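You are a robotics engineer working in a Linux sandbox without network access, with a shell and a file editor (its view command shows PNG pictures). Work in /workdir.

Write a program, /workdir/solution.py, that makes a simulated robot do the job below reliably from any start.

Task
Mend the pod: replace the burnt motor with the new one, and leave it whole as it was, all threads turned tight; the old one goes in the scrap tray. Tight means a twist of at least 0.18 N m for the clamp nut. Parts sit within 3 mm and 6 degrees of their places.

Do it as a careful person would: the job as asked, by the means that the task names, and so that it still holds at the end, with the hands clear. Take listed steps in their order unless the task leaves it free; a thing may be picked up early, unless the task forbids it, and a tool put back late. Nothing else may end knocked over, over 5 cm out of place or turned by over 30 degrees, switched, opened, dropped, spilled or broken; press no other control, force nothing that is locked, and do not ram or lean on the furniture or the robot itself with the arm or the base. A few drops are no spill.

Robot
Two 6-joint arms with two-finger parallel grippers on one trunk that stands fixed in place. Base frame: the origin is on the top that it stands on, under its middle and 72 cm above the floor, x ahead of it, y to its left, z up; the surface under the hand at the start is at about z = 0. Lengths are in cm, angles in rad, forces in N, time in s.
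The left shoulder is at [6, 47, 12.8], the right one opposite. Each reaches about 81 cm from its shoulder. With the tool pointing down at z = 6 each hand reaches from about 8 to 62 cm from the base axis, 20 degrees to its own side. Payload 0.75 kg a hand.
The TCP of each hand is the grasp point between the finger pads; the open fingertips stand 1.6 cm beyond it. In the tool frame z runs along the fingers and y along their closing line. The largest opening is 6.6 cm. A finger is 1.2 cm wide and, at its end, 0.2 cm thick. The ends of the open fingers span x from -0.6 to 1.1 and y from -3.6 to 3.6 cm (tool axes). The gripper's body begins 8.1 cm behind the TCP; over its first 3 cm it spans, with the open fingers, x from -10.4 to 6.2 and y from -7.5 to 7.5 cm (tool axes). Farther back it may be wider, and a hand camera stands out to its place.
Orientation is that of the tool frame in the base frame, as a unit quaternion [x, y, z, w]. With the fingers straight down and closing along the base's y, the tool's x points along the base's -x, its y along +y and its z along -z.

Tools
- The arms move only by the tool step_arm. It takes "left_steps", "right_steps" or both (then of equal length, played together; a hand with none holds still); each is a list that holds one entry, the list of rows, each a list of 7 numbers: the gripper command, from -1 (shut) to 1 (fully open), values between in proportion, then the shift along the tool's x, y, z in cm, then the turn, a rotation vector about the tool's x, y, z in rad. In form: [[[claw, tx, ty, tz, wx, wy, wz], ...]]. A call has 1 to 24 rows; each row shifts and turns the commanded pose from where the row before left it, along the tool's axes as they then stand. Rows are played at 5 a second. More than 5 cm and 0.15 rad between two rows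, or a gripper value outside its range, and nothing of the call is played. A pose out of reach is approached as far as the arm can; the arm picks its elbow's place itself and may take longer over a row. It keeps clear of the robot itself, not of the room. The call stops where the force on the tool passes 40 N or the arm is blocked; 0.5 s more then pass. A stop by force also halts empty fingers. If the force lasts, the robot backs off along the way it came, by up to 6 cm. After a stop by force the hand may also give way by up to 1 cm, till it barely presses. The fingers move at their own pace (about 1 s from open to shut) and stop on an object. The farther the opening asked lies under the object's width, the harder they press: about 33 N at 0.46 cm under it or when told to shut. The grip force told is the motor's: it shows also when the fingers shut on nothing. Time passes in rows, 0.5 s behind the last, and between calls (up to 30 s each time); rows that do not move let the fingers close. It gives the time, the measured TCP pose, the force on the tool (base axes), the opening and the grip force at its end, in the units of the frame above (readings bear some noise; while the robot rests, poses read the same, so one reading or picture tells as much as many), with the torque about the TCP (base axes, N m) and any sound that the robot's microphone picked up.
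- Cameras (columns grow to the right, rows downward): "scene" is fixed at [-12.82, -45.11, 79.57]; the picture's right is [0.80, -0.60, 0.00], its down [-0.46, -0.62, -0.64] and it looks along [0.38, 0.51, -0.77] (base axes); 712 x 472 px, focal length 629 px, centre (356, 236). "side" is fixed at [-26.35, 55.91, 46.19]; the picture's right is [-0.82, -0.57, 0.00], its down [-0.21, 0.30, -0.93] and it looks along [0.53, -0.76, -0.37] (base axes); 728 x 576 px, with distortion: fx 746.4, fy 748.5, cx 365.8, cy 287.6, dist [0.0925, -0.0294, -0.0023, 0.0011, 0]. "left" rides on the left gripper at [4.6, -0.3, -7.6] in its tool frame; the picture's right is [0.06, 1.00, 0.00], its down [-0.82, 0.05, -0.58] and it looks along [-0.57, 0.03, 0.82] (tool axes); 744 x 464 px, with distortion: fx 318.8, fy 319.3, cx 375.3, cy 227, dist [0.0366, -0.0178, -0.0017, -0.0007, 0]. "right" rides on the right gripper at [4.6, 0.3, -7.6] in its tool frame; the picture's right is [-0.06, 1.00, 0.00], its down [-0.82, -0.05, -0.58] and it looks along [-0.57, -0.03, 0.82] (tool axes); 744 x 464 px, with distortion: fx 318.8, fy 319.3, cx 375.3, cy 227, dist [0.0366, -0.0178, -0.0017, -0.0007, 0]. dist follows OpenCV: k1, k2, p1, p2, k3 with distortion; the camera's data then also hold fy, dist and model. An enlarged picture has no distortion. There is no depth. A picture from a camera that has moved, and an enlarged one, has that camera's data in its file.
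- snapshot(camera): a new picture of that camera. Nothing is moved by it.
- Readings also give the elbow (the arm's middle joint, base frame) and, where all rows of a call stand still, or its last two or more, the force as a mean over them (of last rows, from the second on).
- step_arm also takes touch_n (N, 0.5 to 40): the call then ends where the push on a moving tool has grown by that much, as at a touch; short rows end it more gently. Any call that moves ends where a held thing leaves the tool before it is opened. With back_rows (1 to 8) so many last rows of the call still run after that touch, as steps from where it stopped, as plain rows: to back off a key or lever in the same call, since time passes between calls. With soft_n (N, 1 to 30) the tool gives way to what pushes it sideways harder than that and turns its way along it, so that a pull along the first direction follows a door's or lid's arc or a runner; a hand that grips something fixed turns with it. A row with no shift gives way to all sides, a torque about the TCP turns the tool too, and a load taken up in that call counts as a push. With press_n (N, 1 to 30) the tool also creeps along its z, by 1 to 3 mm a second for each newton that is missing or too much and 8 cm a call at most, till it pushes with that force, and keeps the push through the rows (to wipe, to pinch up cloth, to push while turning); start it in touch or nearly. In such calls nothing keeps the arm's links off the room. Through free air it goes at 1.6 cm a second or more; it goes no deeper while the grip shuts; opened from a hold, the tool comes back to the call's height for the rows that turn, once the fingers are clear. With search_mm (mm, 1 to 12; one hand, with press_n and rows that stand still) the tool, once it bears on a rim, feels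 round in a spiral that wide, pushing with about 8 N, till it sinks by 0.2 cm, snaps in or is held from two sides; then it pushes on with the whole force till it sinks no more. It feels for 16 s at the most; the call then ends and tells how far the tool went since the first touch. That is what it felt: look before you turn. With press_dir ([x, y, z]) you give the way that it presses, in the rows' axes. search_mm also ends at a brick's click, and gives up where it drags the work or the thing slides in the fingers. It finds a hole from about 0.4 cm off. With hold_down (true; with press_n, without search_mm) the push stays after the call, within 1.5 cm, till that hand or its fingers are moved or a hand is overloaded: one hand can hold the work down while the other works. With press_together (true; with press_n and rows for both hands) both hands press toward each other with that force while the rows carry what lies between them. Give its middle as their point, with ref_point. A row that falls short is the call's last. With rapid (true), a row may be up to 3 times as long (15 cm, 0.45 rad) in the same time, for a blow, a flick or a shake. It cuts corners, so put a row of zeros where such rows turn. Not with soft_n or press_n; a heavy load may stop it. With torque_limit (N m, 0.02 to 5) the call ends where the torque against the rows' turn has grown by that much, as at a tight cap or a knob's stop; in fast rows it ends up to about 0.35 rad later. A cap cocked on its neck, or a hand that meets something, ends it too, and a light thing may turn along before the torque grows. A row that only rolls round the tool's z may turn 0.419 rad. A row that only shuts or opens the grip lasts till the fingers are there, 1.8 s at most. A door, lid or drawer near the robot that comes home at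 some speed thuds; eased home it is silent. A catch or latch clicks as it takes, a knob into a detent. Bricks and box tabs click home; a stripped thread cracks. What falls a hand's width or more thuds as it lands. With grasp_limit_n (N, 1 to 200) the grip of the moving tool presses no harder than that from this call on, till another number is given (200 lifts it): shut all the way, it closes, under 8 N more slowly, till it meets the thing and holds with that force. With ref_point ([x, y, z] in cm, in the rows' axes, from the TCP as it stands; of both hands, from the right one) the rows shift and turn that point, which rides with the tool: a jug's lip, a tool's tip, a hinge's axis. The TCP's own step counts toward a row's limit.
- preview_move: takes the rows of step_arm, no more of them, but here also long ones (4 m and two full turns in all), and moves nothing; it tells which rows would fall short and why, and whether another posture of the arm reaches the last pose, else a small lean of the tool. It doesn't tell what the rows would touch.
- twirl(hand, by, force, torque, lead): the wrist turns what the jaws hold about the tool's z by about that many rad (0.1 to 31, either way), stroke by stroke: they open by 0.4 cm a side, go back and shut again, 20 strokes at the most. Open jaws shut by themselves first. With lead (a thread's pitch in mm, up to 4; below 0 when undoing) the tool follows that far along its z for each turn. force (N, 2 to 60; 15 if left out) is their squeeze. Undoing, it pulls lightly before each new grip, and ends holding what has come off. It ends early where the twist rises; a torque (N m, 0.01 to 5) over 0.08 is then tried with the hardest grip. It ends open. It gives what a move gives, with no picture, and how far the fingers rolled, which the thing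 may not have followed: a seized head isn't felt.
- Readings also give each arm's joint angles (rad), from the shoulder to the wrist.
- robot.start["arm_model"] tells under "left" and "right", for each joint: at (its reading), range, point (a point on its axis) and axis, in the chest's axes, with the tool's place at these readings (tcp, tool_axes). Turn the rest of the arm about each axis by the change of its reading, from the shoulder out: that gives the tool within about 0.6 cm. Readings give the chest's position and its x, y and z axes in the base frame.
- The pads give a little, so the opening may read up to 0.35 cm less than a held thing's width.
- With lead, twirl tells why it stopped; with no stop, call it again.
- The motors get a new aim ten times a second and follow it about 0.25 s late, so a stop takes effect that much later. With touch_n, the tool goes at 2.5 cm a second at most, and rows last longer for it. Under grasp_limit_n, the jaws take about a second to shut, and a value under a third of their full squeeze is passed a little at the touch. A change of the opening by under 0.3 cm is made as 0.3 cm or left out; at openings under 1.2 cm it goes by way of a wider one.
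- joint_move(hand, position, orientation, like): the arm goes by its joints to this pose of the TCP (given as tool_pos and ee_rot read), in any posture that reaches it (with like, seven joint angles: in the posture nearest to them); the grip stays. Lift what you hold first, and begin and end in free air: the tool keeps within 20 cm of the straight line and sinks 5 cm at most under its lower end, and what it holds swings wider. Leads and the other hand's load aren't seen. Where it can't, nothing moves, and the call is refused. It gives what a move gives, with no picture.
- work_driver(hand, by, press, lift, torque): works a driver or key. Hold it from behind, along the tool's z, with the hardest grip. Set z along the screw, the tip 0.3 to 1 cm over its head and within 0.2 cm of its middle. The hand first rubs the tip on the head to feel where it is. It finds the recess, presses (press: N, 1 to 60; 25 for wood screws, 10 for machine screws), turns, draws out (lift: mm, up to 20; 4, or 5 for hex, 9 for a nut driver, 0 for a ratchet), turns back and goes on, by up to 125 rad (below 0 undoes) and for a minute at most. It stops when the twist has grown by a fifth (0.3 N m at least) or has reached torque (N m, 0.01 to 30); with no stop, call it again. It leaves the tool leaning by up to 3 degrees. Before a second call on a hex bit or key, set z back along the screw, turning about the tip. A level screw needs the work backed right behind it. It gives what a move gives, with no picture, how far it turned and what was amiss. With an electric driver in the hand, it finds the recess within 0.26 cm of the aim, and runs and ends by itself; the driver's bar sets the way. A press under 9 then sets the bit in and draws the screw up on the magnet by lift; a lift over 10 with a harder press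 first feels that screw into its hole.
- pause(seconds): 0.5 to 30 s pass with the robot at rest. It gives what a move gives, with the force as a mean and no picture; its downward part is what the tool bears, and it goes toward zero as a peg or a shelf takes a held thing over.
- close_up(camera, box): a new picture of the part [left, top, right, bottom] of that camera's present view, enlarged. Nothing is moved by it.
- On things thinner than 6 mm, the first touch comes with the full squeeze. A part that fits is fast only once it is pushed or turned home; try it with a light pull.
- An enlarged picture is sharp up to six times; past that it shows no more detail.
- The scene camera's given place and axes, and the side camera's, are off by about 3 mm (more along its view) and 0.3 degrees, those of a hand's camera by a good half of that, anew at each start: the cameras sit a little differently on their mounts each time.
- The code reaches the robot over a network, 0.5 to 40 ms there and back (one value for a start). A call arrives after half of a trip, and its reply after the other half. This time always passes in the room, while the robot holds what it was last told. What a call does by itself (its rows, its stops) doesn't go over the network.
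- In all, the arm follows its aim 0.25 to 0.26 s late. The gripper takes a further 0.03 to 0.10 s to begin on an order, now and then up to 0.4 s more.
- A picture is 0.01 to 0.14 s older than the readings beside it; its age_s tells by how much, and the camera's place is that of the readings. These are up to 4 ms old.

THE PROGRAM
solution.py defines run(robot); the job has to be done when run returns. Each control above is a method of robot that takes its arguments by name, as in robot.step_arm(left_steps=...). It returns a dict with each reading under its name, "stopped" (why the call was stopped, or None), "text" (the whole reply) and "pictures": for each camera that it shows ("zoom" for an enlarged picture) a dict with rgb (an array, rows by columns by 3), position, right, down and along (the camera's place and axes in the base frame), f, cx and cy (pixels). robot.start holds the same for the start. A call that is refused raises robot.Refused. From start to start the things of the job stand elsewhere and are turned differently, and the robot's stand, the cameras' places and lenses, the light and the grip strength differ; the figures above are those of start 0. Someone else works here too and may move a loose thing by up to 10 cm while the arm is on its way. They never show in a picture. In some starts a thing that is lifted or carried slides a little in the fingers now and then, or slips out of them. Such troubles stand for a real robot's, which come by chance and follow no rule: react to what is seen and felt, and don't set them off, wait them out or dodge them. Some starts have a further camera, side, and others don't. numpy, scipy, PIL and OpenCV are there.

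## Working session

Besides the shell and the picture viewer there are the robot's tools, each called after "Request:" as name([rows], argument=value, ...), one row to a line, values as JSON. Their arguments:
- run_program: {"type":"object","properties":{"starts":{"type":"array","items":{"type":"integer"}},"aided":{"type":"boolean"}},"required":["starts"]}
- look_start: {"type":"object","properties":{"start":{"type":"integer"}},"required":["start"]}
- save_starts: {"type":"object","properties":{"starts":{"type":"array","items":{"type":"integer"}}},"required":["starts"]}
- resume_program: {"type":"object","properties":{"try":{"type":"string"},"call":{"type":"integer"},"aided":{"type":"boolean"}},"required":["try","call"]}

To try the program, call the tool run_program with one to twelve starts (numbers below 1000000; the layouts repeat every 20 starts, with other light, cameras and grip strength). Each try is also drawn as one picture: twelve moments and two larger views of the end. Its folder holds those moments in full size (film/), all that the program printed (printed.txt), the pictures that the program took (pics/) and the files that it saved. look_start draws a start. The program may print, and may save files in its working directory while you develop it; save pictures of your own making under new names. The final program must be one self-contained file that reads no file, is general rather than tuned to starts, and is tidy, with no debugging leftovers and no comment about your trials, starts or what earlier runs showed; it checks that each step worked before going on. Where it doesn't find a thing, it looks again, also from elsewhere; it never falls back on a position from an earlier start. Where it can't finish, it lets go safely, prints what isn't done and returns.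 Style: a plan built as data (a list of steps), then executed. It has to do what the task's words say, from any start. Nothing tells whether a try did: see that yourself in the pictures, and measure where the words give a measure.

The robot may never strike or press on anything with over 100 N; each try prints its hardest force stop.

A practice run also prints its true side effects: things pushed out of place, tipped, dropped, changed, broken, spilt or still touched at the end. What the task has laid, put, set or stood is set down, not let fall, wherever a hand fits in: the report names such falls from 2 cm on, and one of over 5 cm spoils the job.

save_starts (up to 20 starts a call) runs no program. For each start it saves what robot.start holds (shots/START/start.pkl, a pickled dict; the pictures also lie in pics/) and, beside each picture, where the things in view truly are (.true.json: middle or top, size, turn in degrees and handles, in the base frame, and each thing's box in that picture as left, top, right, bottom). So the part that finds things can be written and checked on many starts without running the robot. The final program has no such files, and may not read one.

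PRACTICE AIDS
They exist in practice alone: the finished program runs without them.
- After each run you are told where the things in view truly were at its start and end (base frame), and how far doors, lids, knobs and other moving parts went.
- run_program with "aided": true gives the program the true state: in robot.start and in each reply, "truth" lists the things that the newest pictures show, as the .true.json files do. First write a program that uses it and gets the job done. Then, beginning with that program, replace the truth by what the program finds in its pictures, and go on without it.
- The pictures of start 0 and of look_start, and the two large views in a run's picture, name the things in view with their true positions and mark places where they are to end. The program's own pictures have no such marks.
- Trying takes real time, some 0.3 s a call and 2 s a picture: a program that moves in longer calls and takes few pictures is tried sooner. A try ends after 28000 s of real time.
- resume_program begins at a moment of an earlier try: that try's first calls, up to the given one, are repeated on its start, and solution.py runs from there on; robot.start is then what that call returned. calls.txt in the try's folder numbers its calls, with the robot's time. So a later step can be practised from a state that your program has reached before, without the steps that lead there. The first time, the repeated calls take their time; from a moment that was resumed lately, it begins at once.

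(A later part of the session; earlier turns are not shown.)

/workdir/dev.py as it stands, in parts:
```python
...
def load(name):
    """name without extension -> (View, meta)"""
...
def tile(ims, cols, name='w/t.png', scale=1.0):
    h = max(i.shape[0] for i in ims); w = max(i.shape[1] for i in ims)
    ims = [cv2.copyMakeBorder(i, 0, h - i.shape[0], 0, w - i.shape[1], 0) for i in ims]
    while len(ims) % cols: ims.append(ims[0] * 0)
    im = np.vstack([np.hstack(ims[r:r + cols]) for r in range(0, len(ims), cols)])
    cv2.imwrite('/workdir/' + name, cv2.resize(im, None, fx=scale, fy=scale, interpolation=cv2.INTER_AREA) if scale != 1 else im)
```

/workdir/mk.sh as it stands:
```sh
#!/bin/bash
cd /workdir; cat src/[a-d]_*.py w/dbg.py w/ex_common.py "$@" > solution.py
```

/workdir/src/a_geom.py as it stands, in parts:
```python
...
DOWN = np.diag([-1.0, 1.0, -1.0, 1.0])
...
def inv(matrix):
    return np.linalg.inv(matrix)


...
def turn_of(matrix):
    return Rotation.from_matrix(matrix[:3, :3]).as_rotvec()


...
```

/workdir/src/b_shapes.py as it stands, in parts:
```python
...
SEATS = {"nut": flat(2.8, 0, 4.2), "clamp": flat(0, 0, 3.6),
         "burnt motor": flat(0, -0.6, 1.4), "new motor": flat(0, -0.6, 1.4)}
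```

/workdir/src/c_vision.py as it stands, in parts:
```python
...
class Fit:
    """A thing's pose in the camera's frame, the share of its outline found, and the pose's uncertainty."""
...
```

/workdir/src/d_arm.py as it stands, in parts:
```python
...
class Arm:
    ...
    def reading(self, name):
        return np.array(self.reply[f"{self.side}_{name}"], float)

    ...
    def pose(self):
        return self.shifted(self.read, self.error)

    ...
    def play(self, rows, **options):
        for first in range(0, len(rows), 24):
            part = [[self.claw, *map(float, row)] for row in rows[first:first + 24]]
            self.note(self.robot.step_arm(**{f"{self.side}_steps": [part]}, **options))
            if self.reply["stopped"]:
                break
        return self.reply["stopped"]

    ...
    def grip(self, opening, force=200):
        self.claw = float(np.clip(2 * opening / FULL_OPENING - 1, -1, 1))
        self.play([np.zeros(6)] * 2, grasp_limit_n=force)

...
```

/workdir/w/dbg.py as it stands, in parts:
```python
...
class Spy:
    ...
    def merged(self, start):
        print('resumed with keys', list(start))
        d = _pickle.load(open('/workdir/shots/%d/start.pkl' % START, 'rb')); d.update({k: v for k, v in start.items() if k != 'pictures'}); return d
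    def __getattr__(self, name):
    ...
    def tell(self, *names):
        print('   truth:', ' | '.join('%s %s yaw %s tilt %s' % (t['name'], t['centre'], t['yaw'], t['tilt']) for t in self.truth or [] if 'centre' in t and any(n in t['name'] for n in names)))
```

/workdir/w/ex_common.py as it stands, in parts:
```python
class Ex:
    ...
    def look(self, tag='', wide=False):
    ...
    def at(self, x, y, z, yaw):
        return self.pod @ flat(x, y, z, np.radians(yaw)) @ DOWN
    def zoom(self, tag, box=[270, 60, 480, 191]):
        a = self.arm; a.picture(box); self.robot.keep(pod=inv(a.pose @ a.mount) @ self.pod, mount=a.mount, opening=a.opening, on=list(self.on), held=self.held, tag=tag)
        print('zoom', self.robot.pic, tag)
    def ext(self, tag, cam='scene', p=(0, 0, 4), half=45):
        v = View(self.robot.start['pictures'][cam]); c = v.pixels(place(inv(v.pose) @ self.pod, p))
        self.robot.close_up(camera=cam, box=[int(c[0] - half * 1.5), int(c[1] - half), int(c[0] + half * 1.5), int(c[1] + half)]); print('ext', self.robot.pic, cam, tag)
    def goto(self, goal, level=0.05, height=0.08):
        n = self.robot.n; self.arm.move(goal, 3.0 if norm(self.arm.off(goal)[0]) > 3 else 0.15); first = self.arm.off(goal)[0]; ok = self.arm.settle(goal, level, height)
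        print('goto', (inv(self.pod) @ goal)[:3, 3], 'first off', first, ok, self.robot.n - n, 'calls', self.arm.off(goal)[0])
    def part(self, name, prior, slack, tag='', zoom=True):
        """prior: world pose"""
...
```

View /workdir/w/t.png

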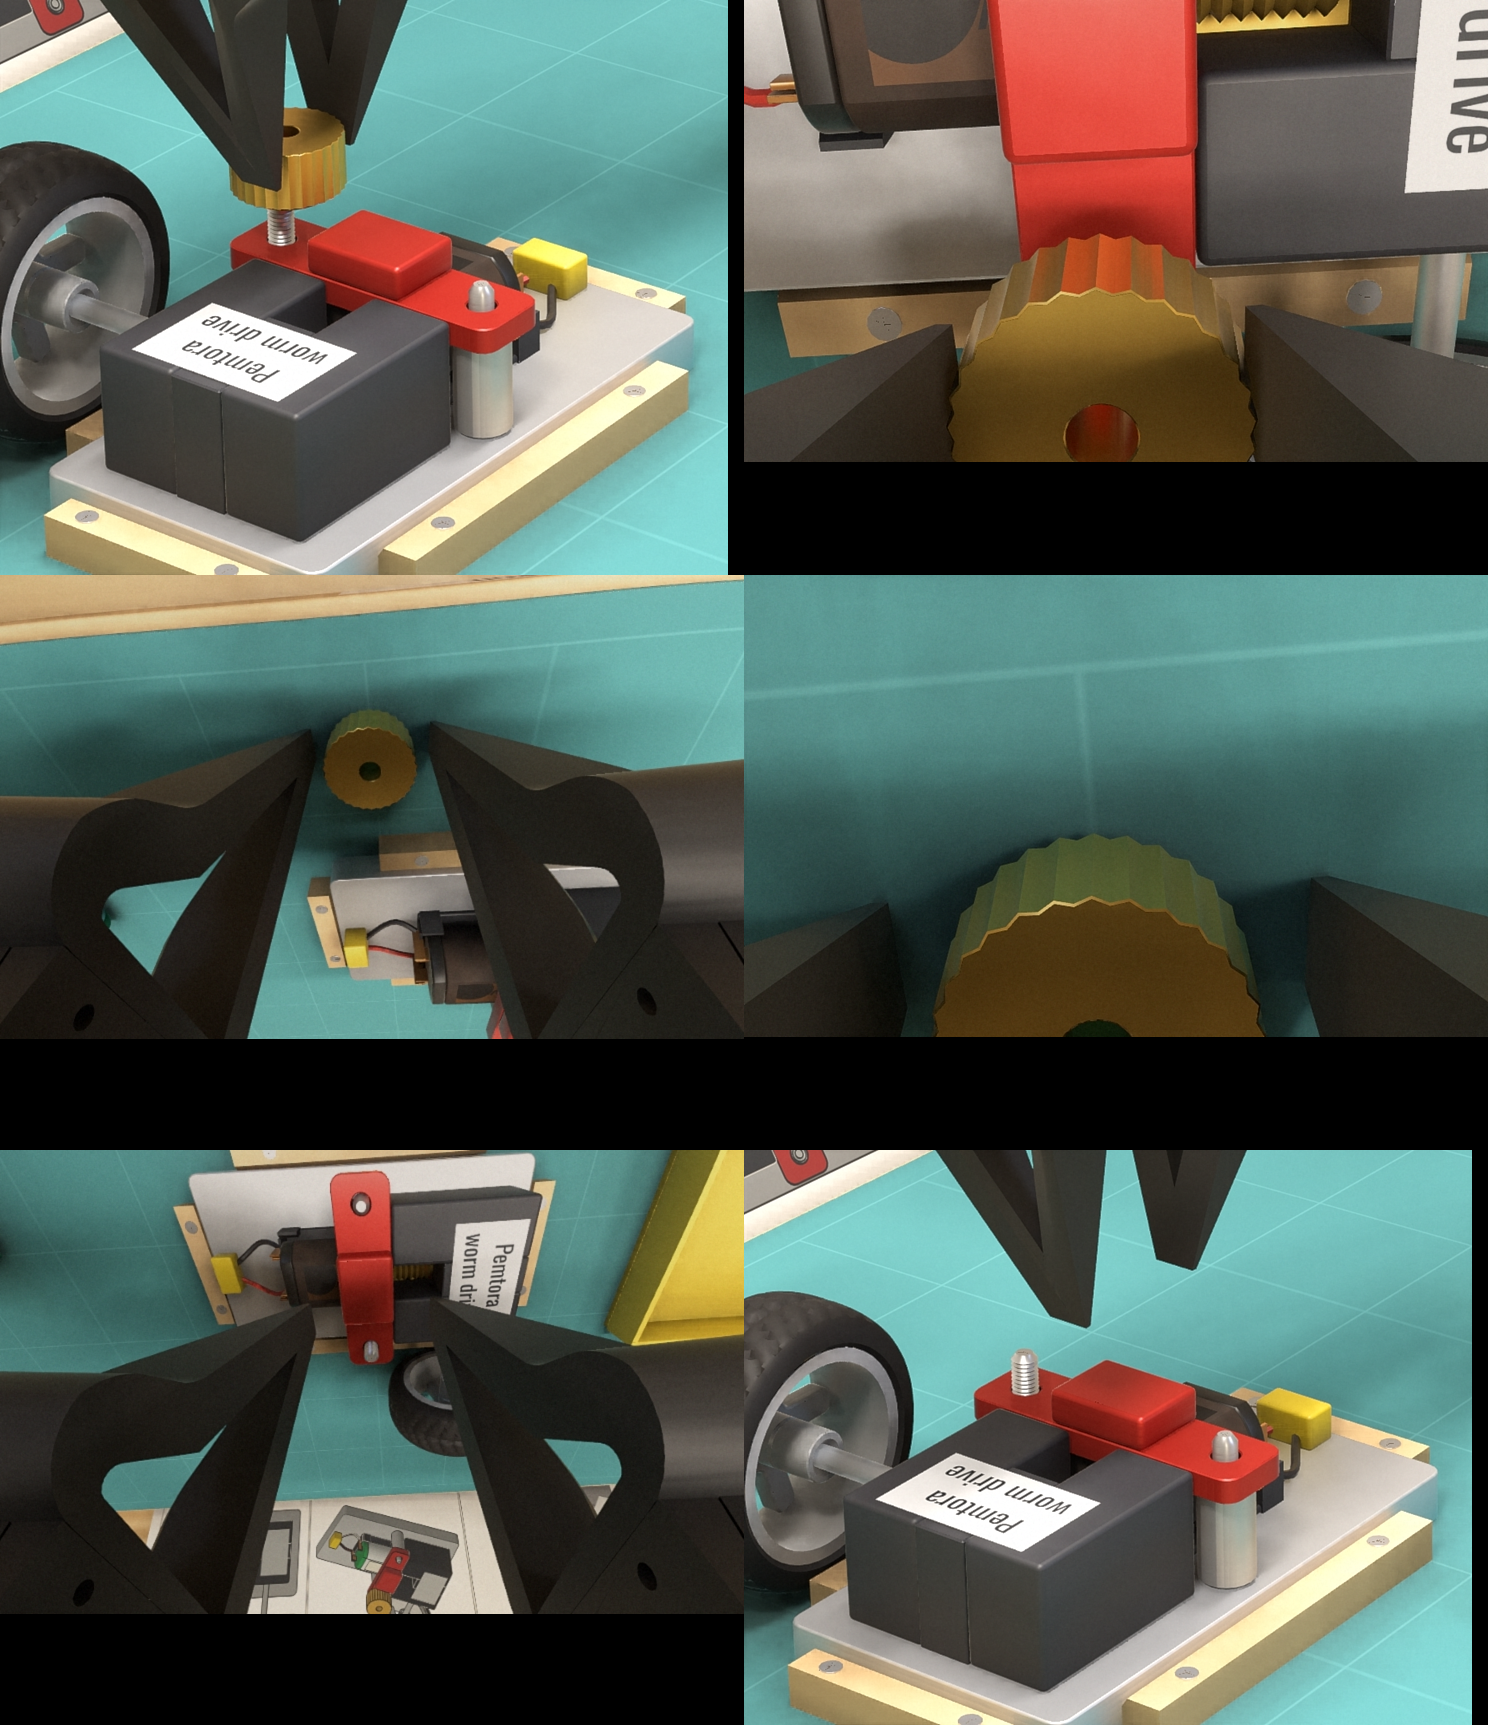

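```bash
cd /workdir && head -3 runs/008_start0/printed.txt | cut -c1-200; python3 - <<'E'
exec(open('dev.py').read())
d=pickle.load(open('runs/008_start0/p0174.pkl','rb')); m=d['mount']; print(list(np.round(m[:3,3],3)), list(np.round(turn_of(m),4)))
E
tail -4 runs/009_start0/calls.txt
cat > w/e7.py <<'E'
START = 0
def run(robot):
    robot = Spy(robot); t0 = _time.time()
    x = Ex(robot); a = x.arm; a.claw = 2 * 3.6 / 6.6 - 1
    a.error = np.r_[0.04, -0.28, 0, np.radians([0.2, 2.15, 0.2])]
    a.mount = _pickle.load(open('/workdir/runs/008_start0/p0174.pkl', 'rb'))['mount']; x.on = ['clamp', 'burnt motor']
    x.look('first')
    def say(t): print('   ', t, 'q6 %.2f' % a.joints[5], a.pose[:3, 3] - p0[:3, 3], a.reading('contact_force'), a.reading('wrist_torque'), a.opening)
    a.grip(3.0)
    x.goto(x.at(0.39, 0, 7.3, 0), 0.1, 0.2); x.look('above')
    x.goto(x.at(0.39, 0, 5.95, 0), 0.06, 0.08); x.look('at'); x.part('clamp', x.pod @ SEATS['clamp'], [.1, .1, .1, .02, .02, .02]); x.ext('at', 'side')
    p0 = a.pose; a.grip(0, 20); say('gripped')
    for i in range(10):
        a.play([[0, 0, -0.08, 0, 0, 0]] * 4); say('lift')
    x.on = ['burnt motor']; x.held = ('clamp', pose((0.39, 0, 2.35)) @ DOWN)
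    x.look('lifted'); x.ext('lifted', 'side'); robot.tell('nut', 'clamp', 'base', 'motor')
    x.goto(x.at(0.39, 0, 9.5, 0), 0.2, 0.3); x.look('high')
    x.goto(x.at(9, -8, 9.5, 0), 0.3, 0.4); x.look('over')
    x.goto(x.at(9, -8, 3.5, 0), 0.3, 0.4); p0 = a.pose
    print(a.play([[0, 0, 0.1, 0, 0, 0]] * 24, touch_n=4)); say('touch')
    for i in range(3): a.play([np.zeros(6)] * 2); say('rest')
    robot.tell('clamp'); a.grip(3.2); say('opened'); x.held = None; x.look('set'); robot.tell('clamp')
    x.goto(x.at(9, -8, 9.5, 0), 0.3, 0.4); x.look('over clamp')
    x.goto(x.at(0, -1.4, 9, 90), 0.2, 0.3); x.look('over motor'); x.zoom('motor', [240, 0, 510, 168]); x.ext('bare motor', 'side'); x.ext('bare motor', 'scene', half=35)
    a.grip(3.7)
    x.goto(x.at(0, -1.4, 6, 90), 0.1, 0.2); x.look('above motor'); x.zoom('motor', [240, 30, 510, 198])
E
./mk.sh w/e7.py
```

```text
mount [ 0.17 -0.09 -0.06 -0.   -0.    0.  ] 1.0
goto [ 0. -2. 12.] first off [ 0.1  -0.24 -0.22] True 1 calls [ 0.1  -0.24 -0.22]
look 4 first share 0.95 n 242 tcp in pod [ 0.05 -2.43 11.77] z axis [-2.16 -0.26] yaw 89.8 err [-0.05 -0.21 -0.01] [0.39 2.16 0.12] w 6.59 sd [0.11 0.19 0.27] [0.39 0.29 0.13]
[np.float64(4.481), np.float64(0.378), np.float64(-7.546)] [np.float64(-0.4686), np.float64(-0.4977), np.float64(1.5741)]
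213 291.8 s step_arm
214 291.8 s snapshot
215 291.9 s close_up
216 292.0 s close_up
```

Request:
resume_program(try="009_start0", call=213, aided=true)

```text
start 0: the program crashed; ended at 336 s after 36 calls; force stops 0; side effects: dp clamp is still touched; picture: runs/010_start0/film.png
truly, at the start (base frame, cm): new motor middle [19.9, -24.5, 3.1], turned 0.0 degrees; motor clamp middle [23.7, -6.0, 6.3], turned -90.0 degrees; clamp nut middle [26.5, -6.0, 6.9], turned -90.0 degrees; burnt motor middle [23.7, -6.6, 4.5], turned -90.0 degrees; scrap tray top [23.2, 13.5, 2.4], turned -90.0 degrees; scrap tray middle [23.2, 13.5, 3.2], turned -90.0 degrees; drive pod base middle [25.7, -5.9, 5.4], turned -90.0 degrees; teal work board middle [27.7, -6.0, 1.5], turned -90.0 degrees; pod leaflet middle [54.4, -6.0, 13.3], turned -90.0 degrees
truly, at the end (base frame, cm): new motor middle [19.9, -24.5, 3.1], turned 0.0 degrees; motor clamp middle [32.3, -13.7, 9.5], turned -90.0 degrees; clamp nut middle [15.2, -11.0, 2.8], turned 21.0 degrees; burnt motor middle [23.7, -6.6, 4.5], turned -90.0 degrees; scrap tray top [23.2, 13.5, 2.4], turned -90.0 degrees; teal work board middle [27.7, -6.0, 1.5], turned -90.0 degrees; drive pod base middle [25.7, -5.9, 5.4], turned -90.0 degrees; pod leaflet middle [54.4, -6.0, 13.3], turned -90.0 degrees; scrap tray middle [23.2, 13.5, 3.2], turned -90.0 degrees
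.85 n 149 in pod [-0.03 -0.01  3.61] up [-0.3   0.32] yaw -0.1 in hand [-0.42  0.02 -2.35] [0.01 0.35] sd [0.32 0.09 0.36] [0.53 0.6  0.13]
ext 17 side at
    gripped q6 1.19 [-0.07  0.05 -0.01] [-0.2 -3.1  0. ] [ 0.01 -0.08  0.05] 1.92
    lift q6 1.19 [-0.12  0.    0.  ] [-2.1 -2.8 -1.4] [ 0.11 -0.08 -0.02] 1.92
    lift q6 1.19 [-0.1   0.02  0.07] [-0.6 -1.3 -2.3] [ 0.14 -0.08  0.  ] 1.92
    lift q6 1.19 [-0.11 -0.01  0.33] [-0.8 -3.3 -1.8] [ 0.11 -0.03  0.02] 1.92
    lift q6 1.19 [-0.11 -0.01  0.37] [ 1.1  0.7 -3.9] [ 0.15 -0.07  0.04] 1.92
    lift q6 1.19 [-0.09  0.01  0.59] [ 0.   1.1 -3.6] [ 0.19 -0.13  0.  ] 1.92
    lift q6 1.19 [-0.1   0.01  0.76] [-0.3  1.7 -3.5] [ 0.2  -0.1   0.02] 1.92
    lift q6 1.19 [-0.08 -0.01  1.02] [ 1.5  2.2 -4.5] [ 0.2  -0.05  0.07] 1.92
    lift q6 1.19 [-0.08  0.    1.14] [ 2.6  3.3 -5.6] [0.22 0.01 0.12] 1.92
    lift q6 1.19 [-0.15 -0.05  1.5 ] [ 0.8 -0.6 -3.7] [ 0.11 -0.02  0.01] 1.92
    lift q6 1.19 [-0.17 -0.08  1.58] [ 0.4  0.1 -3.2] [ 0.1  -0.04 -0.01] 1.92
look 29 lifted share 0.91 n 258 tcp in pod [ 0.19 -0.09  7.55] z axis [-0.65 -1.77] yaw 0.0 err [ 0.04 -0.28  0.01] [0.06 2.14 0.02] w 1.92 sd [0.11 0.07 0.15] [0.13 0.21 0.11]
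ext 30 side lifted
   truth: new motor [19.9, -24.5, 3.1] yaw 0.0 tilt 0 | motor clamp [23.5, -6.2, 7.9] yaw -90.0 tilt 2 | clamp nut [15.2, -11.0, 2.8] yaw 21.0 tilt 0 | burnt motor [23.7, -6.6, 4.5] yaw -90.0 tilt 0 | drive pod base [25.7, -5.9, 5.4] yaw -90.0 tilt 0
goto [0.39 0.   9.5 ] first off [-0.03  0.06  0.94] True 3 calls [-0.09 -0.12 -0.13]
look 34 high share 0.95 n 254 tcp in pod [ 0.32 -0.07  9.36] z axis [-0.26 -0.29] yaw 0.1 err [ 0.05 -0.24 -0.  ] [0.05 2.09 0.22] w 1.92 sd [0.12 0.07 0.19] [0.16 0.25 0.11]
goto [ 9.  -8.   9.5] first off [-0.    0.28 -0.36] True 1 calls [-0.    0.28 -0.36]
Traceback (most recent call last):
  File "solution.py", line 624, in run
    x.goto(x.at(9, -8, 9.5, 0), 0.3, 0.4); x.look('over')
                                           ~~~~~~^^^^^^^^
  File "solution.py", line 577, in look
    f = max((refine(v, POD, s, prior, [1, 1, 1, .1, .1, .1], oth[:1] + [(MAT, s)] + [(SHAPES[n], s @ SEATS[n]) for n in self.on] + oth[2 + len(self.on):]) for s in st), key=lambda f: f.count)
ValueError: max() iterable argument is empty
```

```bash
cd /workdir && tail -3 runs/010_start0/calls.txt; python3 - <<'E'
s=open('w/ex_common.py').read()
s=s.replace("for s in st), key=lambda f: f.count)\n        if f.share > 0.4:","for s in st), key=lambda f: f.count, default=Fit(prior))\n        if f.share > 0.4 and f.count > 120:")
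open('w/ex_common.py','w').write(s)
s=open('w/e7.py').read()
i=s.index("    x.look('first')"); j=s.index("    x.goto(x.at(9, -8, 3.5, 0)")
s=s[:i]+"""    a.claw = -1; x.on = ['burnt motor']; x.held = ('clamp', pose((0.39, 0, 2.35)) @ DOWN)
    def say(t): print('   ', t, 'q6 %.2f' % a.joints[5], a.pose[:3, 3] - p0[:3, 3], a.reading('contact_force'), a.reading('wrist_torque'), a.opening)
"""+s[j:]
open('w/e8.py','w').write(s)
E
./mk.sh w/e8.py
```

```text
247 334.7 s snapshot
248 336.4 s step_arm
249 336.4 s snapshot
```

Request:
resume_program(try="010_start0", call=248, aided=true)

```text
start 0: the program ran to its end; ended at 364 s after 24 calls; force stops 0; side effects: none; picture: runs/011_start0/film.png
truly, at the start (base frame, cm): new motor middle [19.9, -24.5, 3.1], turned 0.0 degrees; motor clamp middle [23.7, -6.0, 6.3], turned -90.0 degrees; clamp nut middle [26.5, -6.0, 6.9], turned -90.0 degrees; burnt motor middle [23.7, -6.6, 4.5], turned -90.0 degrees; scrap tray top [23.2, 13.5, 2.4], turned -90.0 degrees; scrap tray middle [23.2, 13.5, 3.2], turned -90.0 degrees; drive pod base middle [25.7, -5.9, 5.4], turned -90.0 degrees; teal work board middle [27.7, -6.0, 1.5], turned -90.0 degrees; pod leaflet middle [54.4, -6.0, 13.3], turned -90.0 degrees
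truly, at the end (base frame, cm): new motor middle [19.9, -24.5, 3.1], turned 0.0 degrees; motor clamp middle [32.3, -14.1, 2.7], turned -91.0 degrees; clamp nut middle [15.2, -11.0, 2.8], turned 21.0 degrees; burnt motor middle [23.7, -6.6, 4.5], turned -90.0 degrees; scrap tray top [23.2, 13.5, 2.4], turned -90.0 degrees; drive pod base middle [25.7, -5.9, 5.4], turned -90.0 degrees; teal work board middle [27.7, -6.0, 1.5], turned -90.0 degrees; scrap tray middle [23.2, 13.5, 3.2], turned -90.0 degrees; pod leaflet middle [54.4, -6.0, 13.3], turned -90.0 degrees
ol_pos', 'right_ee_rot', 'right_contact_force', 'right_wrist_torque', 'right_grip_width', 'right_grip_force', 'right_joint angles', 'right_elbow', "right joints allow a turn about the tool's z of", 'chest position', 'chest axes', 'truth', 'pictures', 'arm_model']
goto [ 9.  -8.   3.5] first off [ 0.19 -0.01  0.81] True 2 calls [-0.06 -0.15  0.04]
  [3 step_arm] stopped in row 16 (right hand): the force on the tool changed by as much as was asked; the commanded pose now lies on the row's line, as far along as the tool got ["stopped in row 16 (right hand): the force on the tool changed by as much as was asked; the commanded pose now lies on the row's line, as far along as the tool got"]
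stopped in row 16 (right hand): the force on the tool changed by as much as was asked; the commanded pose now lies on the row's line, as far along as the tool got
    touch q6 0.94 [ 0.15  0.22 -1.17] [0.1 1.4 1.3] [0.08 0.01 0.02] 1.92
    rest q6 0.94 [ 0.01  0.09 -1.16] [-0.5 -0.2 -0.5] [ 0.06 -0.08  0.03] 1.92
    rest q6 0.94 [ 0.01  0.09 -1.15] [-1.6 -0.7 -0.4] [ 0.12 -0.08  0.  ] 1.92
    rest q6 0.94 [ 0.01  0.09 -1.15] [-0.1 -0.8 -1.6] [ 0.11 -0.04  0.01] 1.92
   truth: motor clamp [32.3, -14.1, 2.7] yaw -91.0 tilt 0 | clamp nut [15.2, -11.0, 2.8] yaw 21.0 tilt 0
    opened q6 0.94 [ 0.01  0.09 -1.15] [ 0.  -1.1 -0.3] [ 0.08 -0.06  0.  ] 3.2
look 8 set share 0.11 n 2 tcp in pod [ 8.95 -8.06  2.39] z axis [ 0.03 -0.26] yaw -0.3 err [ 0.04 -0.28  0.  ] [0.2  2.15 0.2 ] w 3.2 sd [ 2.96 10.    9.99] [5.73 5.71 3.67]
   truth: motor clamp [32.3, -14.1, 2.7] yaw -91.0 tilt 0 | clamp nut [15.2, -11.0, 2.8] yaw 21.0 tilt 0
goto [ 9.  -8.   9.5] first off [-0.13 -0.27 -0.13] True 4 calls [ 0.03 -0.04 -0.07]
look 13 over clamp share 0.00 n 0 tcp in pod [ 9.02 -8.04  9.43] z axis [ 0.26 -0.03] yaw 0.1 err [ 0.04 -0.28  0.  ] [0.2  2.15 0.2 ] w 3.2 sd [inf inf inf] [inf inf inf]
goto [ 0.  -1.4  9. ] first off [ 0.08 -0.24 -0.02] True 2 calls [-0.06 -0.15 -0.08]
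look 16 over motor share 0.89 n 196 tcp in pod [-0.14 -1.51  8.91] z axis [-0.  -0.3] yaw 89.8 err [-0.04 -0.26 -0.01] [ 0.51  2.11 -0.1 ] w 3.2 sd [0.12 0.18 0.23] [0.33 0.46 0.27]
zoom 17 motor
ext 18 side bare motor
ext 19 scene bare motor
goto [ 0.  -1.4  6. ] first off [-0.    0.15 -0.06] True 2 calls [-0.04  0.04 -0.17]
look 23 above motor share 0.89 n 209 tcp in pod [-0.01 -1.38  5.84] z axis [0.23 0.01] yaw 89.7 err [-0.01 -0.28 -0.  ] [ 0.5   2.04 -0.22] w 3.71 sd [0.08 0.24 0.18] [0.23 0.34 0.21]
zoom 24 motor
```

```bash
cd /workdir && head -3 runs/011_start0/printed.txt | cut -c1-900; grep -A1 -E '^(3|4) ' runs/011_start0/calls.log | cut -c1-300;  python3 -c "
exec(open('dev.py').read())
ims=[cv2.imread('runs/011_start0/p%04d.png'%n) for n in (16,17,18,19,23,24)]
tile(ims,2)"
```

```text
resumed with keys ['stopped', 'text', 'time_s', 'left_tool_pos', 'left_ee_rot', 'left_contact_force', 'left_wrist_torque', 'left_grip_width', 'left_grip_force', 'left_joint angles', 'left_elbow', 'right_tool_pos', 'right_ee_rot', 'right_contact_force', 'right_wrist_torque', 'right_grip_width', 'right_grip_force', 'right_joint angles', 'right_elbow', "right joints allow a turn about the tool's z of", 'chest position', 'chest axes', 'truth', 'pictures', 'arm_model']
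goto [ 9.  -8.   3.5] first off [ 0.19 -0.01  0.81] True 2 calls [-0.06 -0.15  0.04]
  [3 step_arm] stopped in row 16 (right hand): the force on the tool changed by as much as was asked; the commanded pose now lies on the row's line, as far along as the tool got ["stopped in row 16 (right hand): the force on the tool changed by as much as was asked; the commanded pose now lies on the row's line, as far along as the tool got"]
3 step_arm {'right_steps': '24 rows g-1.00 sum [0.  0.  2.4 0.  0.  0. ]', 'touch_n': 4}
      t343.1 p[32.75, -13.65, 4.37] F[0.1, 1.4, 1.3] T[0.08, 0.01, 0.02] w1.92 g17.9 q[0.911, 0.354, 0.0, 1.724, -0.04, 1.038, 0.937] stop=stopped in row 16 (right hand): the force on the tool changed by as much as was asked; the commanded pose now lies on the row's line, as far along as the tool go
4 step_arm {'right_steps': '2 rows g-1.00 sum [0. 0. 0. 0. 0. 0.]'}
      t344.0 p[32.61, -13.78, 4.38] F[-0.5, -0.2, -0.5] T[0.06, -0.08, 0.03] w1.92 g17.2 q[0.911, 0.354, 0.0, 1.724, -0.04, 1.047, 0.937] stop=None []
```

View /workdir/w/t.png

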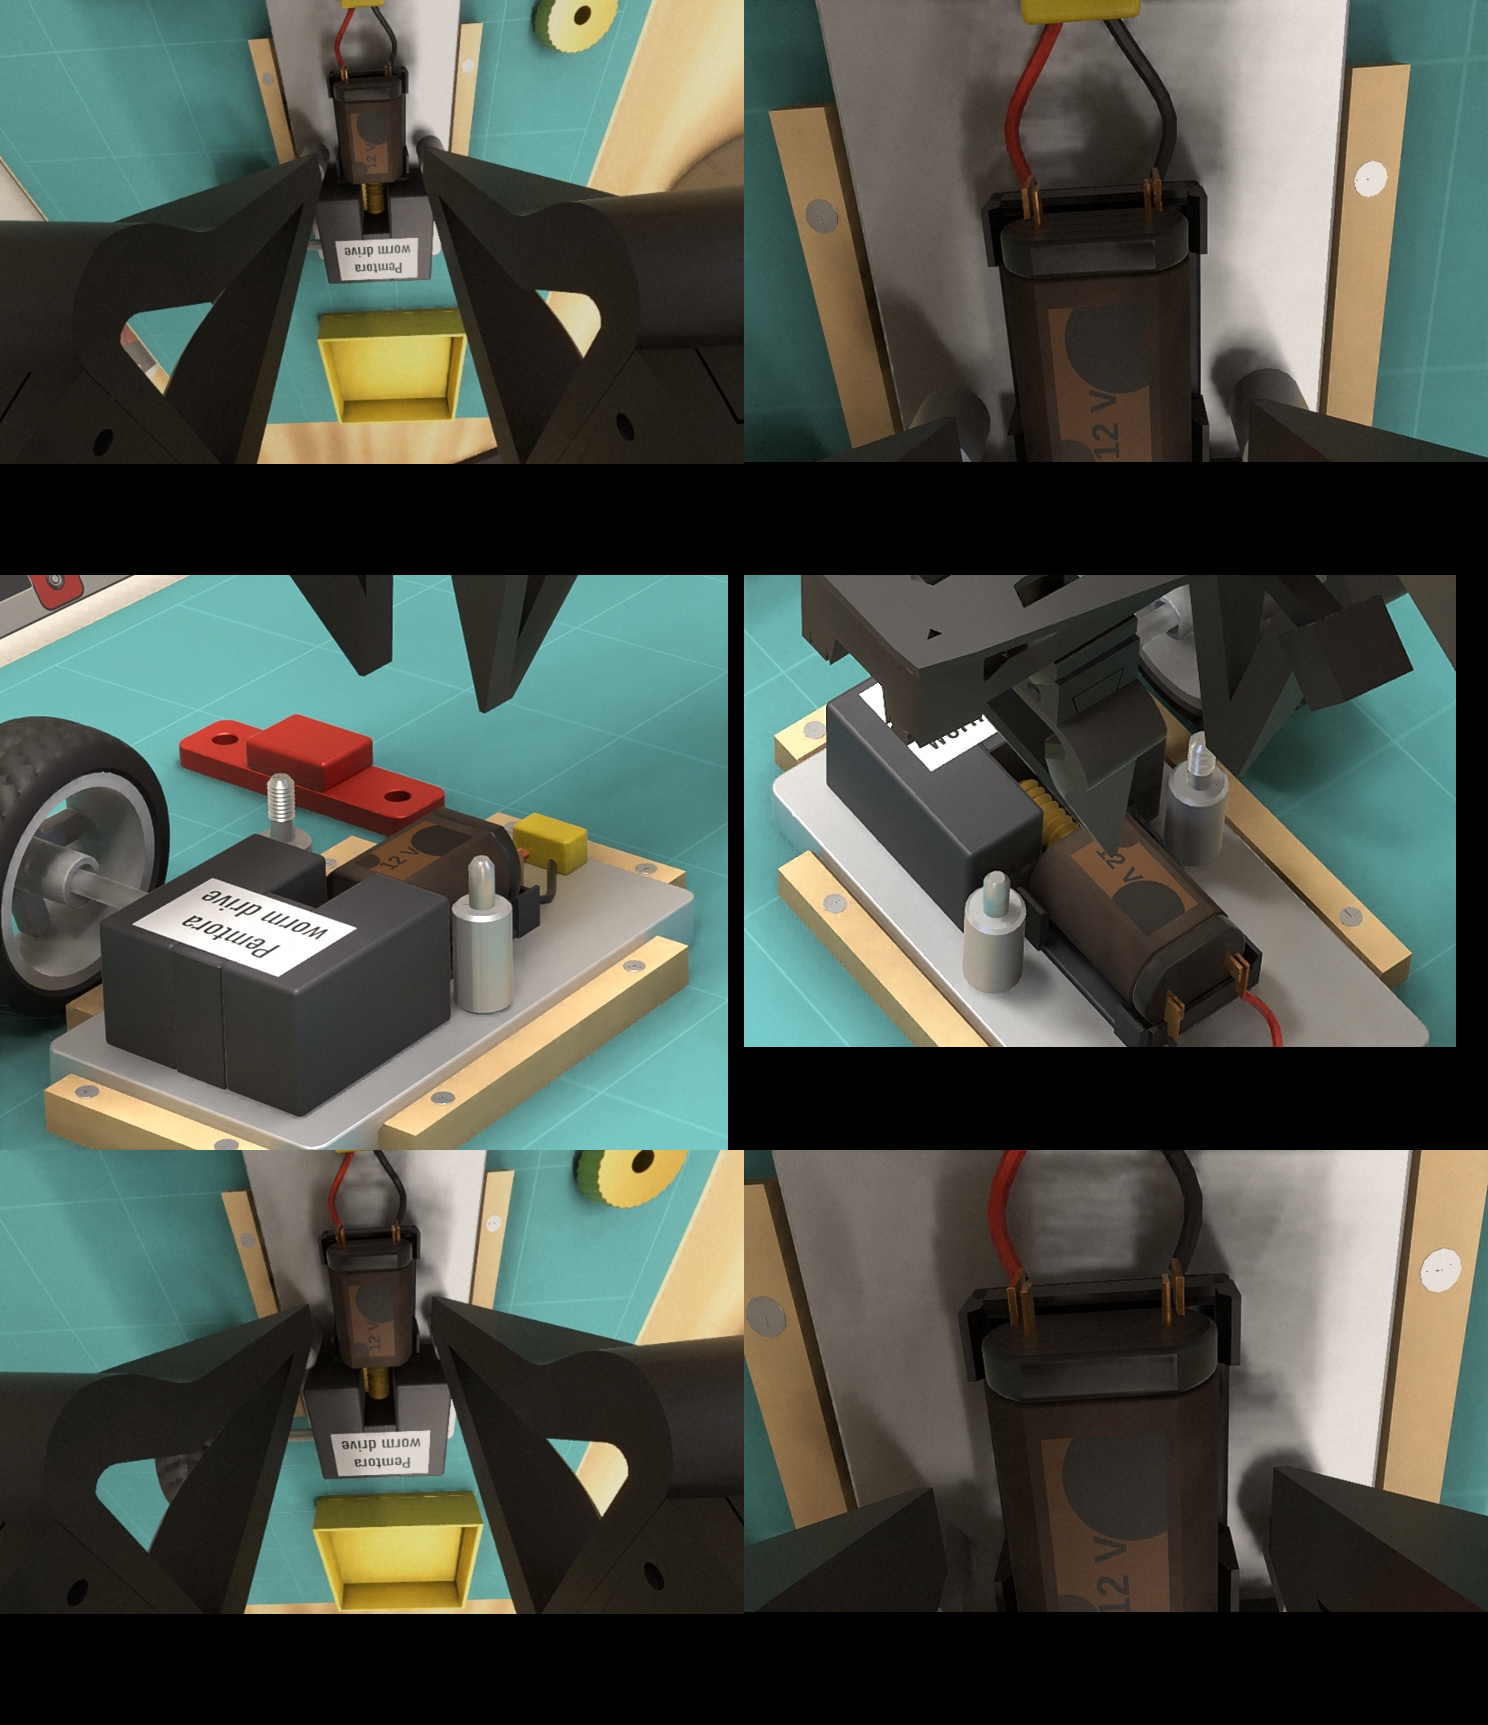

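```bash
cd /workdir && tail -4 runs/011_start0/calls.txt; python3 - <<'E'
s=open('w/dbg.py').read()
s=s.replace("print('resumed with keys', list(start))\n        ","")
open('w/dbg.py','w').write(s)
E
cat > w/e9.py <<'E'
START = 0
def run(robot):
    robot = Spy(robot); t0 = _time.time()
    x = Ex(robot); a = x.arm; a.claw = 2 * 3.7 / 6.6 - 1
    a.error = np.r_[-0.01, -0.28, 0, np.radians([0.5, 2.05, -0.2])]
    a.mount = _pickle.load(open('/workdir/runs/008_start0/p0174.pkl', 'rb'))['mount']; x.on = ['burnt motor']
    def say(t): print('   ', t, 'q6 %.2f' % a.joints[5], a.pose[:3, 3] - p0[:3, 3], a.reading('contact_force'), a.reading('wrist_torque'), a.opening)
    x.goto(x.at(0, -1.2, 3.8, 90), 0.08, 0.1); x.look('at'); x.ext('at', 'side')
    p0 = a.pose; a.grip(0, 30); say('gripped')
    for i in range(14):
        a.play([[0, 0, -0.08, 0, 0, 0]] * 4); say('lift')
        if i in (2, 5): x.ext('lifting', 'side'); robot.tell('base', 'burnt')
    x.on = []; x.held = ('burnt motor', inv(p0) @ x.pod @ SEATS['burnt motor'])
    x.look('lifted'); x.ext('lifted', 'side'); robot.tell('base', 'burnt')
    x.goto(x.at(0, -1.2, 9.5, 90), 0.2, 0.3); x.look('high')
    x.goto(x.at(12, 3.5, 9.5, 90), 0.3, 0.4)
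    x.goto(x.at(12, 3.5, 3.5, 90), 0.3, 0.4); p0 = a.pose
    a.play([[0, 0, 0.1, 0, 0, 0]] * 24, touch_n=4); say('touch')
    a.grip(3.8); say('opened'); x.held = None; x.look('set'); robot.tell('burnt')
    x.goto(x.at(12, 3.5, 9.5, 90), 0.3, 0.4); x.look('over burnt')
    a.grip(6.6)
    for p in ((0, 0, 8, 90), (0, 1.5, 7.5, 90), (2, -1.5, 8, 0), (0, -2, 9, 45)):
        x.goto(x.at(*p), 0.3, 0.4); x.look('empty'); x.zoom('empty', [240, 10, 510, 178])
    x.goto(x.at(-3.8, -18.5, 9, 90), 0.3, 0.4); x.ext('empty', 'side'); x.ext('empty', 'scene', half=35)
    for p in ((-3.8, -18.5, 6, 90), (-3.8, -17, 5, 90), (-3.8, -18.5, 6, 135), (-3.8, -18.5, 6, 180), (-4.8, -18.5, 5, 180)):
        x.goto(x.at(*p), 0.3, 0.4); x.look('new'); x.zoom('new', [240, 10, 510, 178])
E
./mk.sh w/e9.py
```

```text
269 362.7 s step_arm
270 363.9 s step_arm
271 363.9 s snapshot
272 364.0 s close_up
```

Request:
resume_program(try="011_start0", call=270, aided=true)

```text
start 0: the program ran to its end; ended at 456 s after 76 calls; force stops 0; side effects: none; picture: runs/012_start0/film.png
truly, at the start (base frame, cm): new motor middle [19.9, -24.5, 3.1], turned 0.0 degrees; motor clamp middle [23.7, -6.0, 6.3], turned -90.0 degrees; clamp nut middle [26.5, -6.0, 6.9], turned -90.0 degrees; burnt motor middle [23.7, -6.6, 4.5], turned -90.0 degrees; scrap tray top [23.2, 13.5, 2.4], turned -90.0 degrees; scrap tray middle [23.2, 13.5, 3.2], turned -90.0 degrees; drive pod base middle [25.7, -5.9, 5.4], turned -90.0 degrees; teal work board middle [27.7, -6.0, 1.5], turned -90.0 degrees; pod leaflet middle [54.4, -6.0, 13.3], turned -90.0 degrees
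truly, at the end (base frame, cm): new motor middle [19.9, -24.5, 3.1], turned 0.0 degrees; motor clamp middle [32.3, -14.0, 2.7], turned -91.0 degrees; clamp nut middle [15.2, -11.0, 2.8], turned 21.0 degrees; burnt motor middle [23.7, -6.5, 4.9], turned -90.0 degrees; scrap tray top [23.2, 13.5, 2.4], turned -90.0 degrees; teal work board middle [27.7, -6.0, 1.5], turned -90.0 degrees; drive pod base middle [25.7, -5.8, 5.4], turned -90.0 degrees; scrap tray middle [23.2, 13.5, 3.2], turned -90.0 degrees; pod leaflet middle [54.4, -6.0, 13.3], turned -90.0 degrees
n pod [0.22 0.24 8.07] z axis [ 0.18 -0.07] yaw 89.5 err [ 0.05 -0.35 -0.01] [ 0.51  2.66 -0.15] w 6.59 sd [0.07 0.2  0.21] [0.28 0.23 0.16]
zoom 47 empty
goto [0.  1.5 7.5] first off [-0.2  -0.28  0.39] True 2 calls [-0.07  0.04  0.06]
look 50 empty share 0.95 n 291 tcp in pod [-0.05  1.54  7.55] z axis [ 0.25 -0.23] yaw 90.2 err [ 0.08 -0.35 -0.02] [ 0.42  2.67 -0.08] w 6.59 sd [0.07 0.19 0.2 ] [0.29 0.2  0.17]
zoom 51 empty
goto [ 2.  -1.5  8. ] first off [ 0.04  0.35 -0.48] True 2 calls [ 0.07 -0.14 -0.  ]
look 54 empty share 0.92 n 268 tcp in pod [ 2.09 -1.64  8.01] z axis [ 0.3  -0.08] yaw -0.5 err [ 0.1  -0.36 -0.01] [ 0.5   2.56 -0.09] w 6.59 sd [0.13 0.07 0.14] [0.17 0.28 0.13]
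zoom 55 empty
goto [ 0. -2.  9.] first off [-0.08  0.03  0.22] True 1 calls [-0.08  0.03  0.22]
look 57 empty share 0.91 n 240 tcp in pod [-0.02 -1.93  9.22] z axis [-0.72 -0.02] yaw 45.0 err [ 0.15 -0.31 -0.01] [ 0.34  2.85 -0.03] w 6.59 sd [0.1  0.1  0.16] [0.34 0.33 0.14]
zoom 58 empty
goto [ -3.8 -18.5   9. ] first off [0.17 0.03 0.34] True 1 calls [0.17 0.03 0.34]
ext 60 side empty
ext 61 scene empty
goto [ -3.8 -18.5   6. ] first off [-0.14  0.    0.18] True 1 calls [-0.14  0.    0.18]
look 63 new share 0.82 n 94 tcp in pod [ -3.93 -18.5    6.18] z axis [-0.26  0.17] yaw 89.8 err [ 0.15 -0.31 -0.01] [ 0.34  2.85 -0.03] w 6.59 sd [0.31 1.31 0.55] [0.44 0.55 0.28]
zoom 64 new
goto [ -3.8 -17.    5. ] first off [ 0.01 -0.13 -0.22] True 1 calls [ 0.01 -0.13 -0.22]
look 66 new share 0.76 n 85 tcp in pod [ -3.79 -17.12   4.78] z axis [-0.01 -0.55] yaw 90.1 err [ 0.15 -0.31 -0.01] [ 0.34  2.85 -0.03] w 6.59 sd [0.26 1.24 0.54] [0.41 0.6  0.33]
zoom 67 new
goto [ -3.8 -18.5   6. ] first off [-0.1   0.12  0.08] True 1 calls [-0.1   0.12  0.08]
look 69 new share 0.00 n 0 tcp in pod [ -3.9  -18.39   6.08] z axis [0.19 0.19] yaw 135.0 err [ 0.15 -0.31 -0.01] [ 0.34  2.85 -0.03] w 6.59 sd [inf inf inf] [inf inf inf]
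zoom 70 new
goto [ -3.8 -18.5   6. ] first off [-0.05 -0.12 -0.19] True 1 calls [-0.05 -0.12 -0.19]
look 72 new share 0.73 n 60 tcp in pod [ -3.83 -18.61   5.81] z axis [-0.56 -0.24] yaw 179.9 err [ 0.15 -0.31 -0.01] [ 0.34  2.85 -0.03] w 6.59 sd [1.27 1.62 2.9 ] [2.11 1.28 0.87]
zoom 73 new
goto [ -4.8 -18.5   5. ] first off [ 0.16 -0.07  0.15] True 1 calls [ 0.16 -0.07  0.15]
look 75 new share 0.69 n 46 tcp in pod [ -4.65 -18.57   5.15] z axis [ 0.59 -0.  ] yaw -179.8 err [ 0.15 -0.31 -0.01] [ 0.34  2.85 -0.03] w 6.59 sd [2.77 6.25 4.39] [3.25 1.87 1.23]
zoom 76 new
```

```bash
cd /workdir && head -42 runs/012_start0/printed.txt | cut -c1-220; ls runs/012_start0/*.png | tr '\n' ' ';  python3 -c "
exec(open('dev.py').read())
fs=sorted(glob.glob('runs/012_start0/p0*.png'))
ims=[cv2.imread(f) for f in fs[:6]]
tile(ims,2)"
```

```text
goto [ 0.  -1.2  3.8] first off [-0.04 -0.35 -0.31] True 8 calls [ 0.05 -0.06  0.04]
look 9 at share 0.76 n 173 tcp in pod [ 0.07 -1.34  3.85] z axis [-0.71  0.18] yaw 89.3 err [-0.02 -0.36  0.01] [ 0.51  1.68 -0.27] w 3.68 sd [0.07 0.18 0.11] [0.16 0.35 0.21]
ext 10 side at
    gripped q6 -0.39 [0.04 0.01 0.  ] [-0.2 -8.   3.9] [ 0.05  0.13 -0.52] 2.72
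    lift q6 -0.39 [0.03 0.01 0.01] [ -2.3 -11.6  -0.4] [ 0.15  0.07 -0.46] 2.72
    lift q6 -0.40 [0.02 0.   0.04] [-0.3 -8.  -2.6] [ 0.2   0.01 -0.33] 2.72
    lift q6 -0.41 [-0.02  0.    0.11] [ 0.6 -5.8 -1.7] [ 0.01 -0.09 -0.12] 2.72
ext 15 side lifting
   truth: burnt motor [23.7, -6.5, 4.6] yaw -89.0 tilt 1 | drive pod base [25.7, -5.8, 5.4] yaw -90.0 tilt 0
    lift q6 -0.42 [-0.07  0.01  0.27] [ 1.9 -3.3 -4.6] [ 0.04 -0.05 -0.08] 2.69
    lift q6 -0.42 [-0.08  0.    0.45] [ 0.4 -4.5 -4.6] [-0.03 -0.05 -0.03] 2.69
    lift q6 -0.42 [-0.11  0.    0.71] [ 2.  -4.  -4.9] [-0.01 -0.05 -0.11] 2.69
ext 19 side lifting
   truth: burnt motor [23.6, -6.5, 5.2] yaw -88.0 tilt 1 | drive pod base [25.7, -5.8, 5.4] yaw -90.0 tilt 0
    lift q6 -0.42 [-0.12  0.03  1.09] [ 3.  -3.4 -5.4] [-0.02 -0.04 -0.11] 2.69
    lift q6 -0.42 [-0.11  0.11  1.56] [ 2.3 -1.5 -3.8] [ 0.04 -0.07 -0.04] 2.69
    lift q6 -0.42 [-0.12  0.12  1.75] [ 2.7 -3.7 -5.4] [ 0.02 -0.09 -0.09] 2.69
    lift q6 -0.42 [-0.4   0.35  2.22] [ 0.3 -0.7 -3. ] [ 0.07 -0.05 -0.01] 2.69
    lift q6 -0.42 [-0.39  0.34  2.44] [ 0.7 -1.1 -3.3] [ 0.05 -0.07 -0.03] 2.69
    lift q6 -0.42 [-0.44  0.4   2.83] [ 0.5  0.7 -3.9] [ 0.07 -0.06  0.02] 2.69
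    lift q6 -0.42 [-0.47  0.44  3.27] [-0.1 -0.5 -3.7] [ 0.11 -0.07 -0.04] 2.69
    lift q6 -0.42 [-0.52  0.36  3.54] [-0.1  1.  -3.2] [ 0.07 -0.1  -0.02] 2.69
look 28 lifted share 0.99 n 168 tcp in pod [-0.48 -0.96  7.36] z axis [-0.91  0.82] yaw 91.5 err [-0.05 -0.34 -0.02] [ 0.56  1.8  -0.06] w 2.69 sd [0.09 0.24 0.21] [0.31 0.41 0.24]
ext 29 side lifted
   truth: burnt motor [23.2, -6.1, 8.1] yaw -88.0 tilt 1 | drive pod base [25.7, -5.8, 5.4] yaw -90.0 tilt 0
  [30 step_arm] stopped in row 16 (right hand): the held thing left the tool; the commanded pose is now the measured one ['stopped in row 16 (right hand): the held thing left the tool; the commanded pose is now the measu
goto [ 0.  -1.2  9.5] first off [0.3  0.07 0.41] True 2 calls [-0.02  0.11  0.01]
look 32 high share 0.93 n 86 tcp in pod [-0.03 -1.09  9.51] z axis [0.3  0.24] yaw 90.3 err [-0.05 -0.34 -0.02] [ 0.56  1.8  -0.06] w 0.0 sd [0.14 0.3  0.46] [0.89 1.3  0.23]
goto [12.   3.5  9.5] first off [-0.47 -0.28 -0.93] True 4 calls [-0.16 -0.14 -0.32]
goto [12.   3.5  3.5] first off [0.32 0.08 0.94] True 2 calls [-0.12 -0.04 -0.19]
  [39 step_arm] stopped in row 22 (right hand): the force on the tool changed by as much as was asked; the commanded pose now lies on the row's line, as far along as the tool got ["stopped in row 22 (right hand): the for
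    touch q6 -0.57 [-0.11 -0.11 -1.81] [1.1 2.6 2.2] [0.   0.06 0.  ] 0.0
    opened q6 -0.56 [ 0.16 -0.45 -1.71] [ 2.1 -1.8 -0.5] [-0.06  0.11 -0.09] 3.74
look 41 set share 0.11 n 4 tcp in pod [12.05  3.02  1.6 ] z axis [-0.27 -0.98] yaw 89.6 err [-0.05 -0.34 -0.02] [ 0.56  1.8  -0.06] w 3.74 sd [6.37 9.93 8.19] [4.59 5.5  3.64]
   truth: burnt motor [23.7, -6.5, 4.9] yaw -90.0 tilt 24
goto [12.   3.5  9.5] first off [-0.2   0.14 -0.36] True 1 calls [-0.2   0.14 -0.36]
look 43 over burnt share 0.86 n 108 tcp in pod [11.81  3.65  9.14] z axis [-0.42 -0.16] yaw 90.6 err [-0.05 -0.34 -0.02] [ 0.56  1.8  -0.06] w 3.81 sd [0.65 0.29 0.55] [0.41 0.4  0.31]
goto [0. 0. 8.] first off [0.15 0.25 0.07] True 1 calls [0.15 0.25 0.07]
look 46 empty share 0.96 n 276 tcp in pod [0.22 0.24 8.07] z axis [ 0.18 -0.07] yaw 89.5 err [ 0.05 -0.35 -0.01] [ 0.51  2.66 -0.15] w 6.59 sd [0.07 0.2  0.21] [0.28 0.23 0.16]
zoom 47 empty
goto [0.  1.5 7.5] first off [-0.2  -0.28  0.39] True 2 calls [-0.07  0.04  0.06]
look 50 empty share 0.95 n 291 tcp in pod [-0.05  1.54  7.55] z axis [ 0.25 -0.23] yaw 90.2 err [ 0.08 -0.35 -0.02] [ 0.42  2.67 -0.08] w 6.59 sd [0.07 0.19 0.2 ] [0.29 0.2  0.17]
runs/012_start0/film.png runs/012_start0/p0009.png runs/012_start0/p0010.png runs/012_start0/p0015.png runs/012_start0/p0019.png runs/012_start0/p0028.png runs/012_start0/p0029.png runs/012_start0/p0032.png runs/012_start0/p0041.png runs/012_start0/p0043.png runs/012_start0/p0046.png runs/012_start0/p0047.png runs/012_start0/p0050.png runs/012_start0/p0051.png runs/012_start0/p0054.png runs/012_start0/p0055.png runs/012_start0/p0057.png runs/012_start0/p0058.png runs/012_start0/p0060.png runs/012_start0/p0061.png runs/012_start0/p0063.png runs/012_start0/p0064.png runs/012_start0/p0066.png runs/012_start0/p0067.png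 runs/012_start0/p0069.png runs/012_start0/p0070.png runs/012_start0/p0072.png runs/012_start0/p0073.png runs/012_start0/p0075.png runs/012_start0/p0076.png 
```

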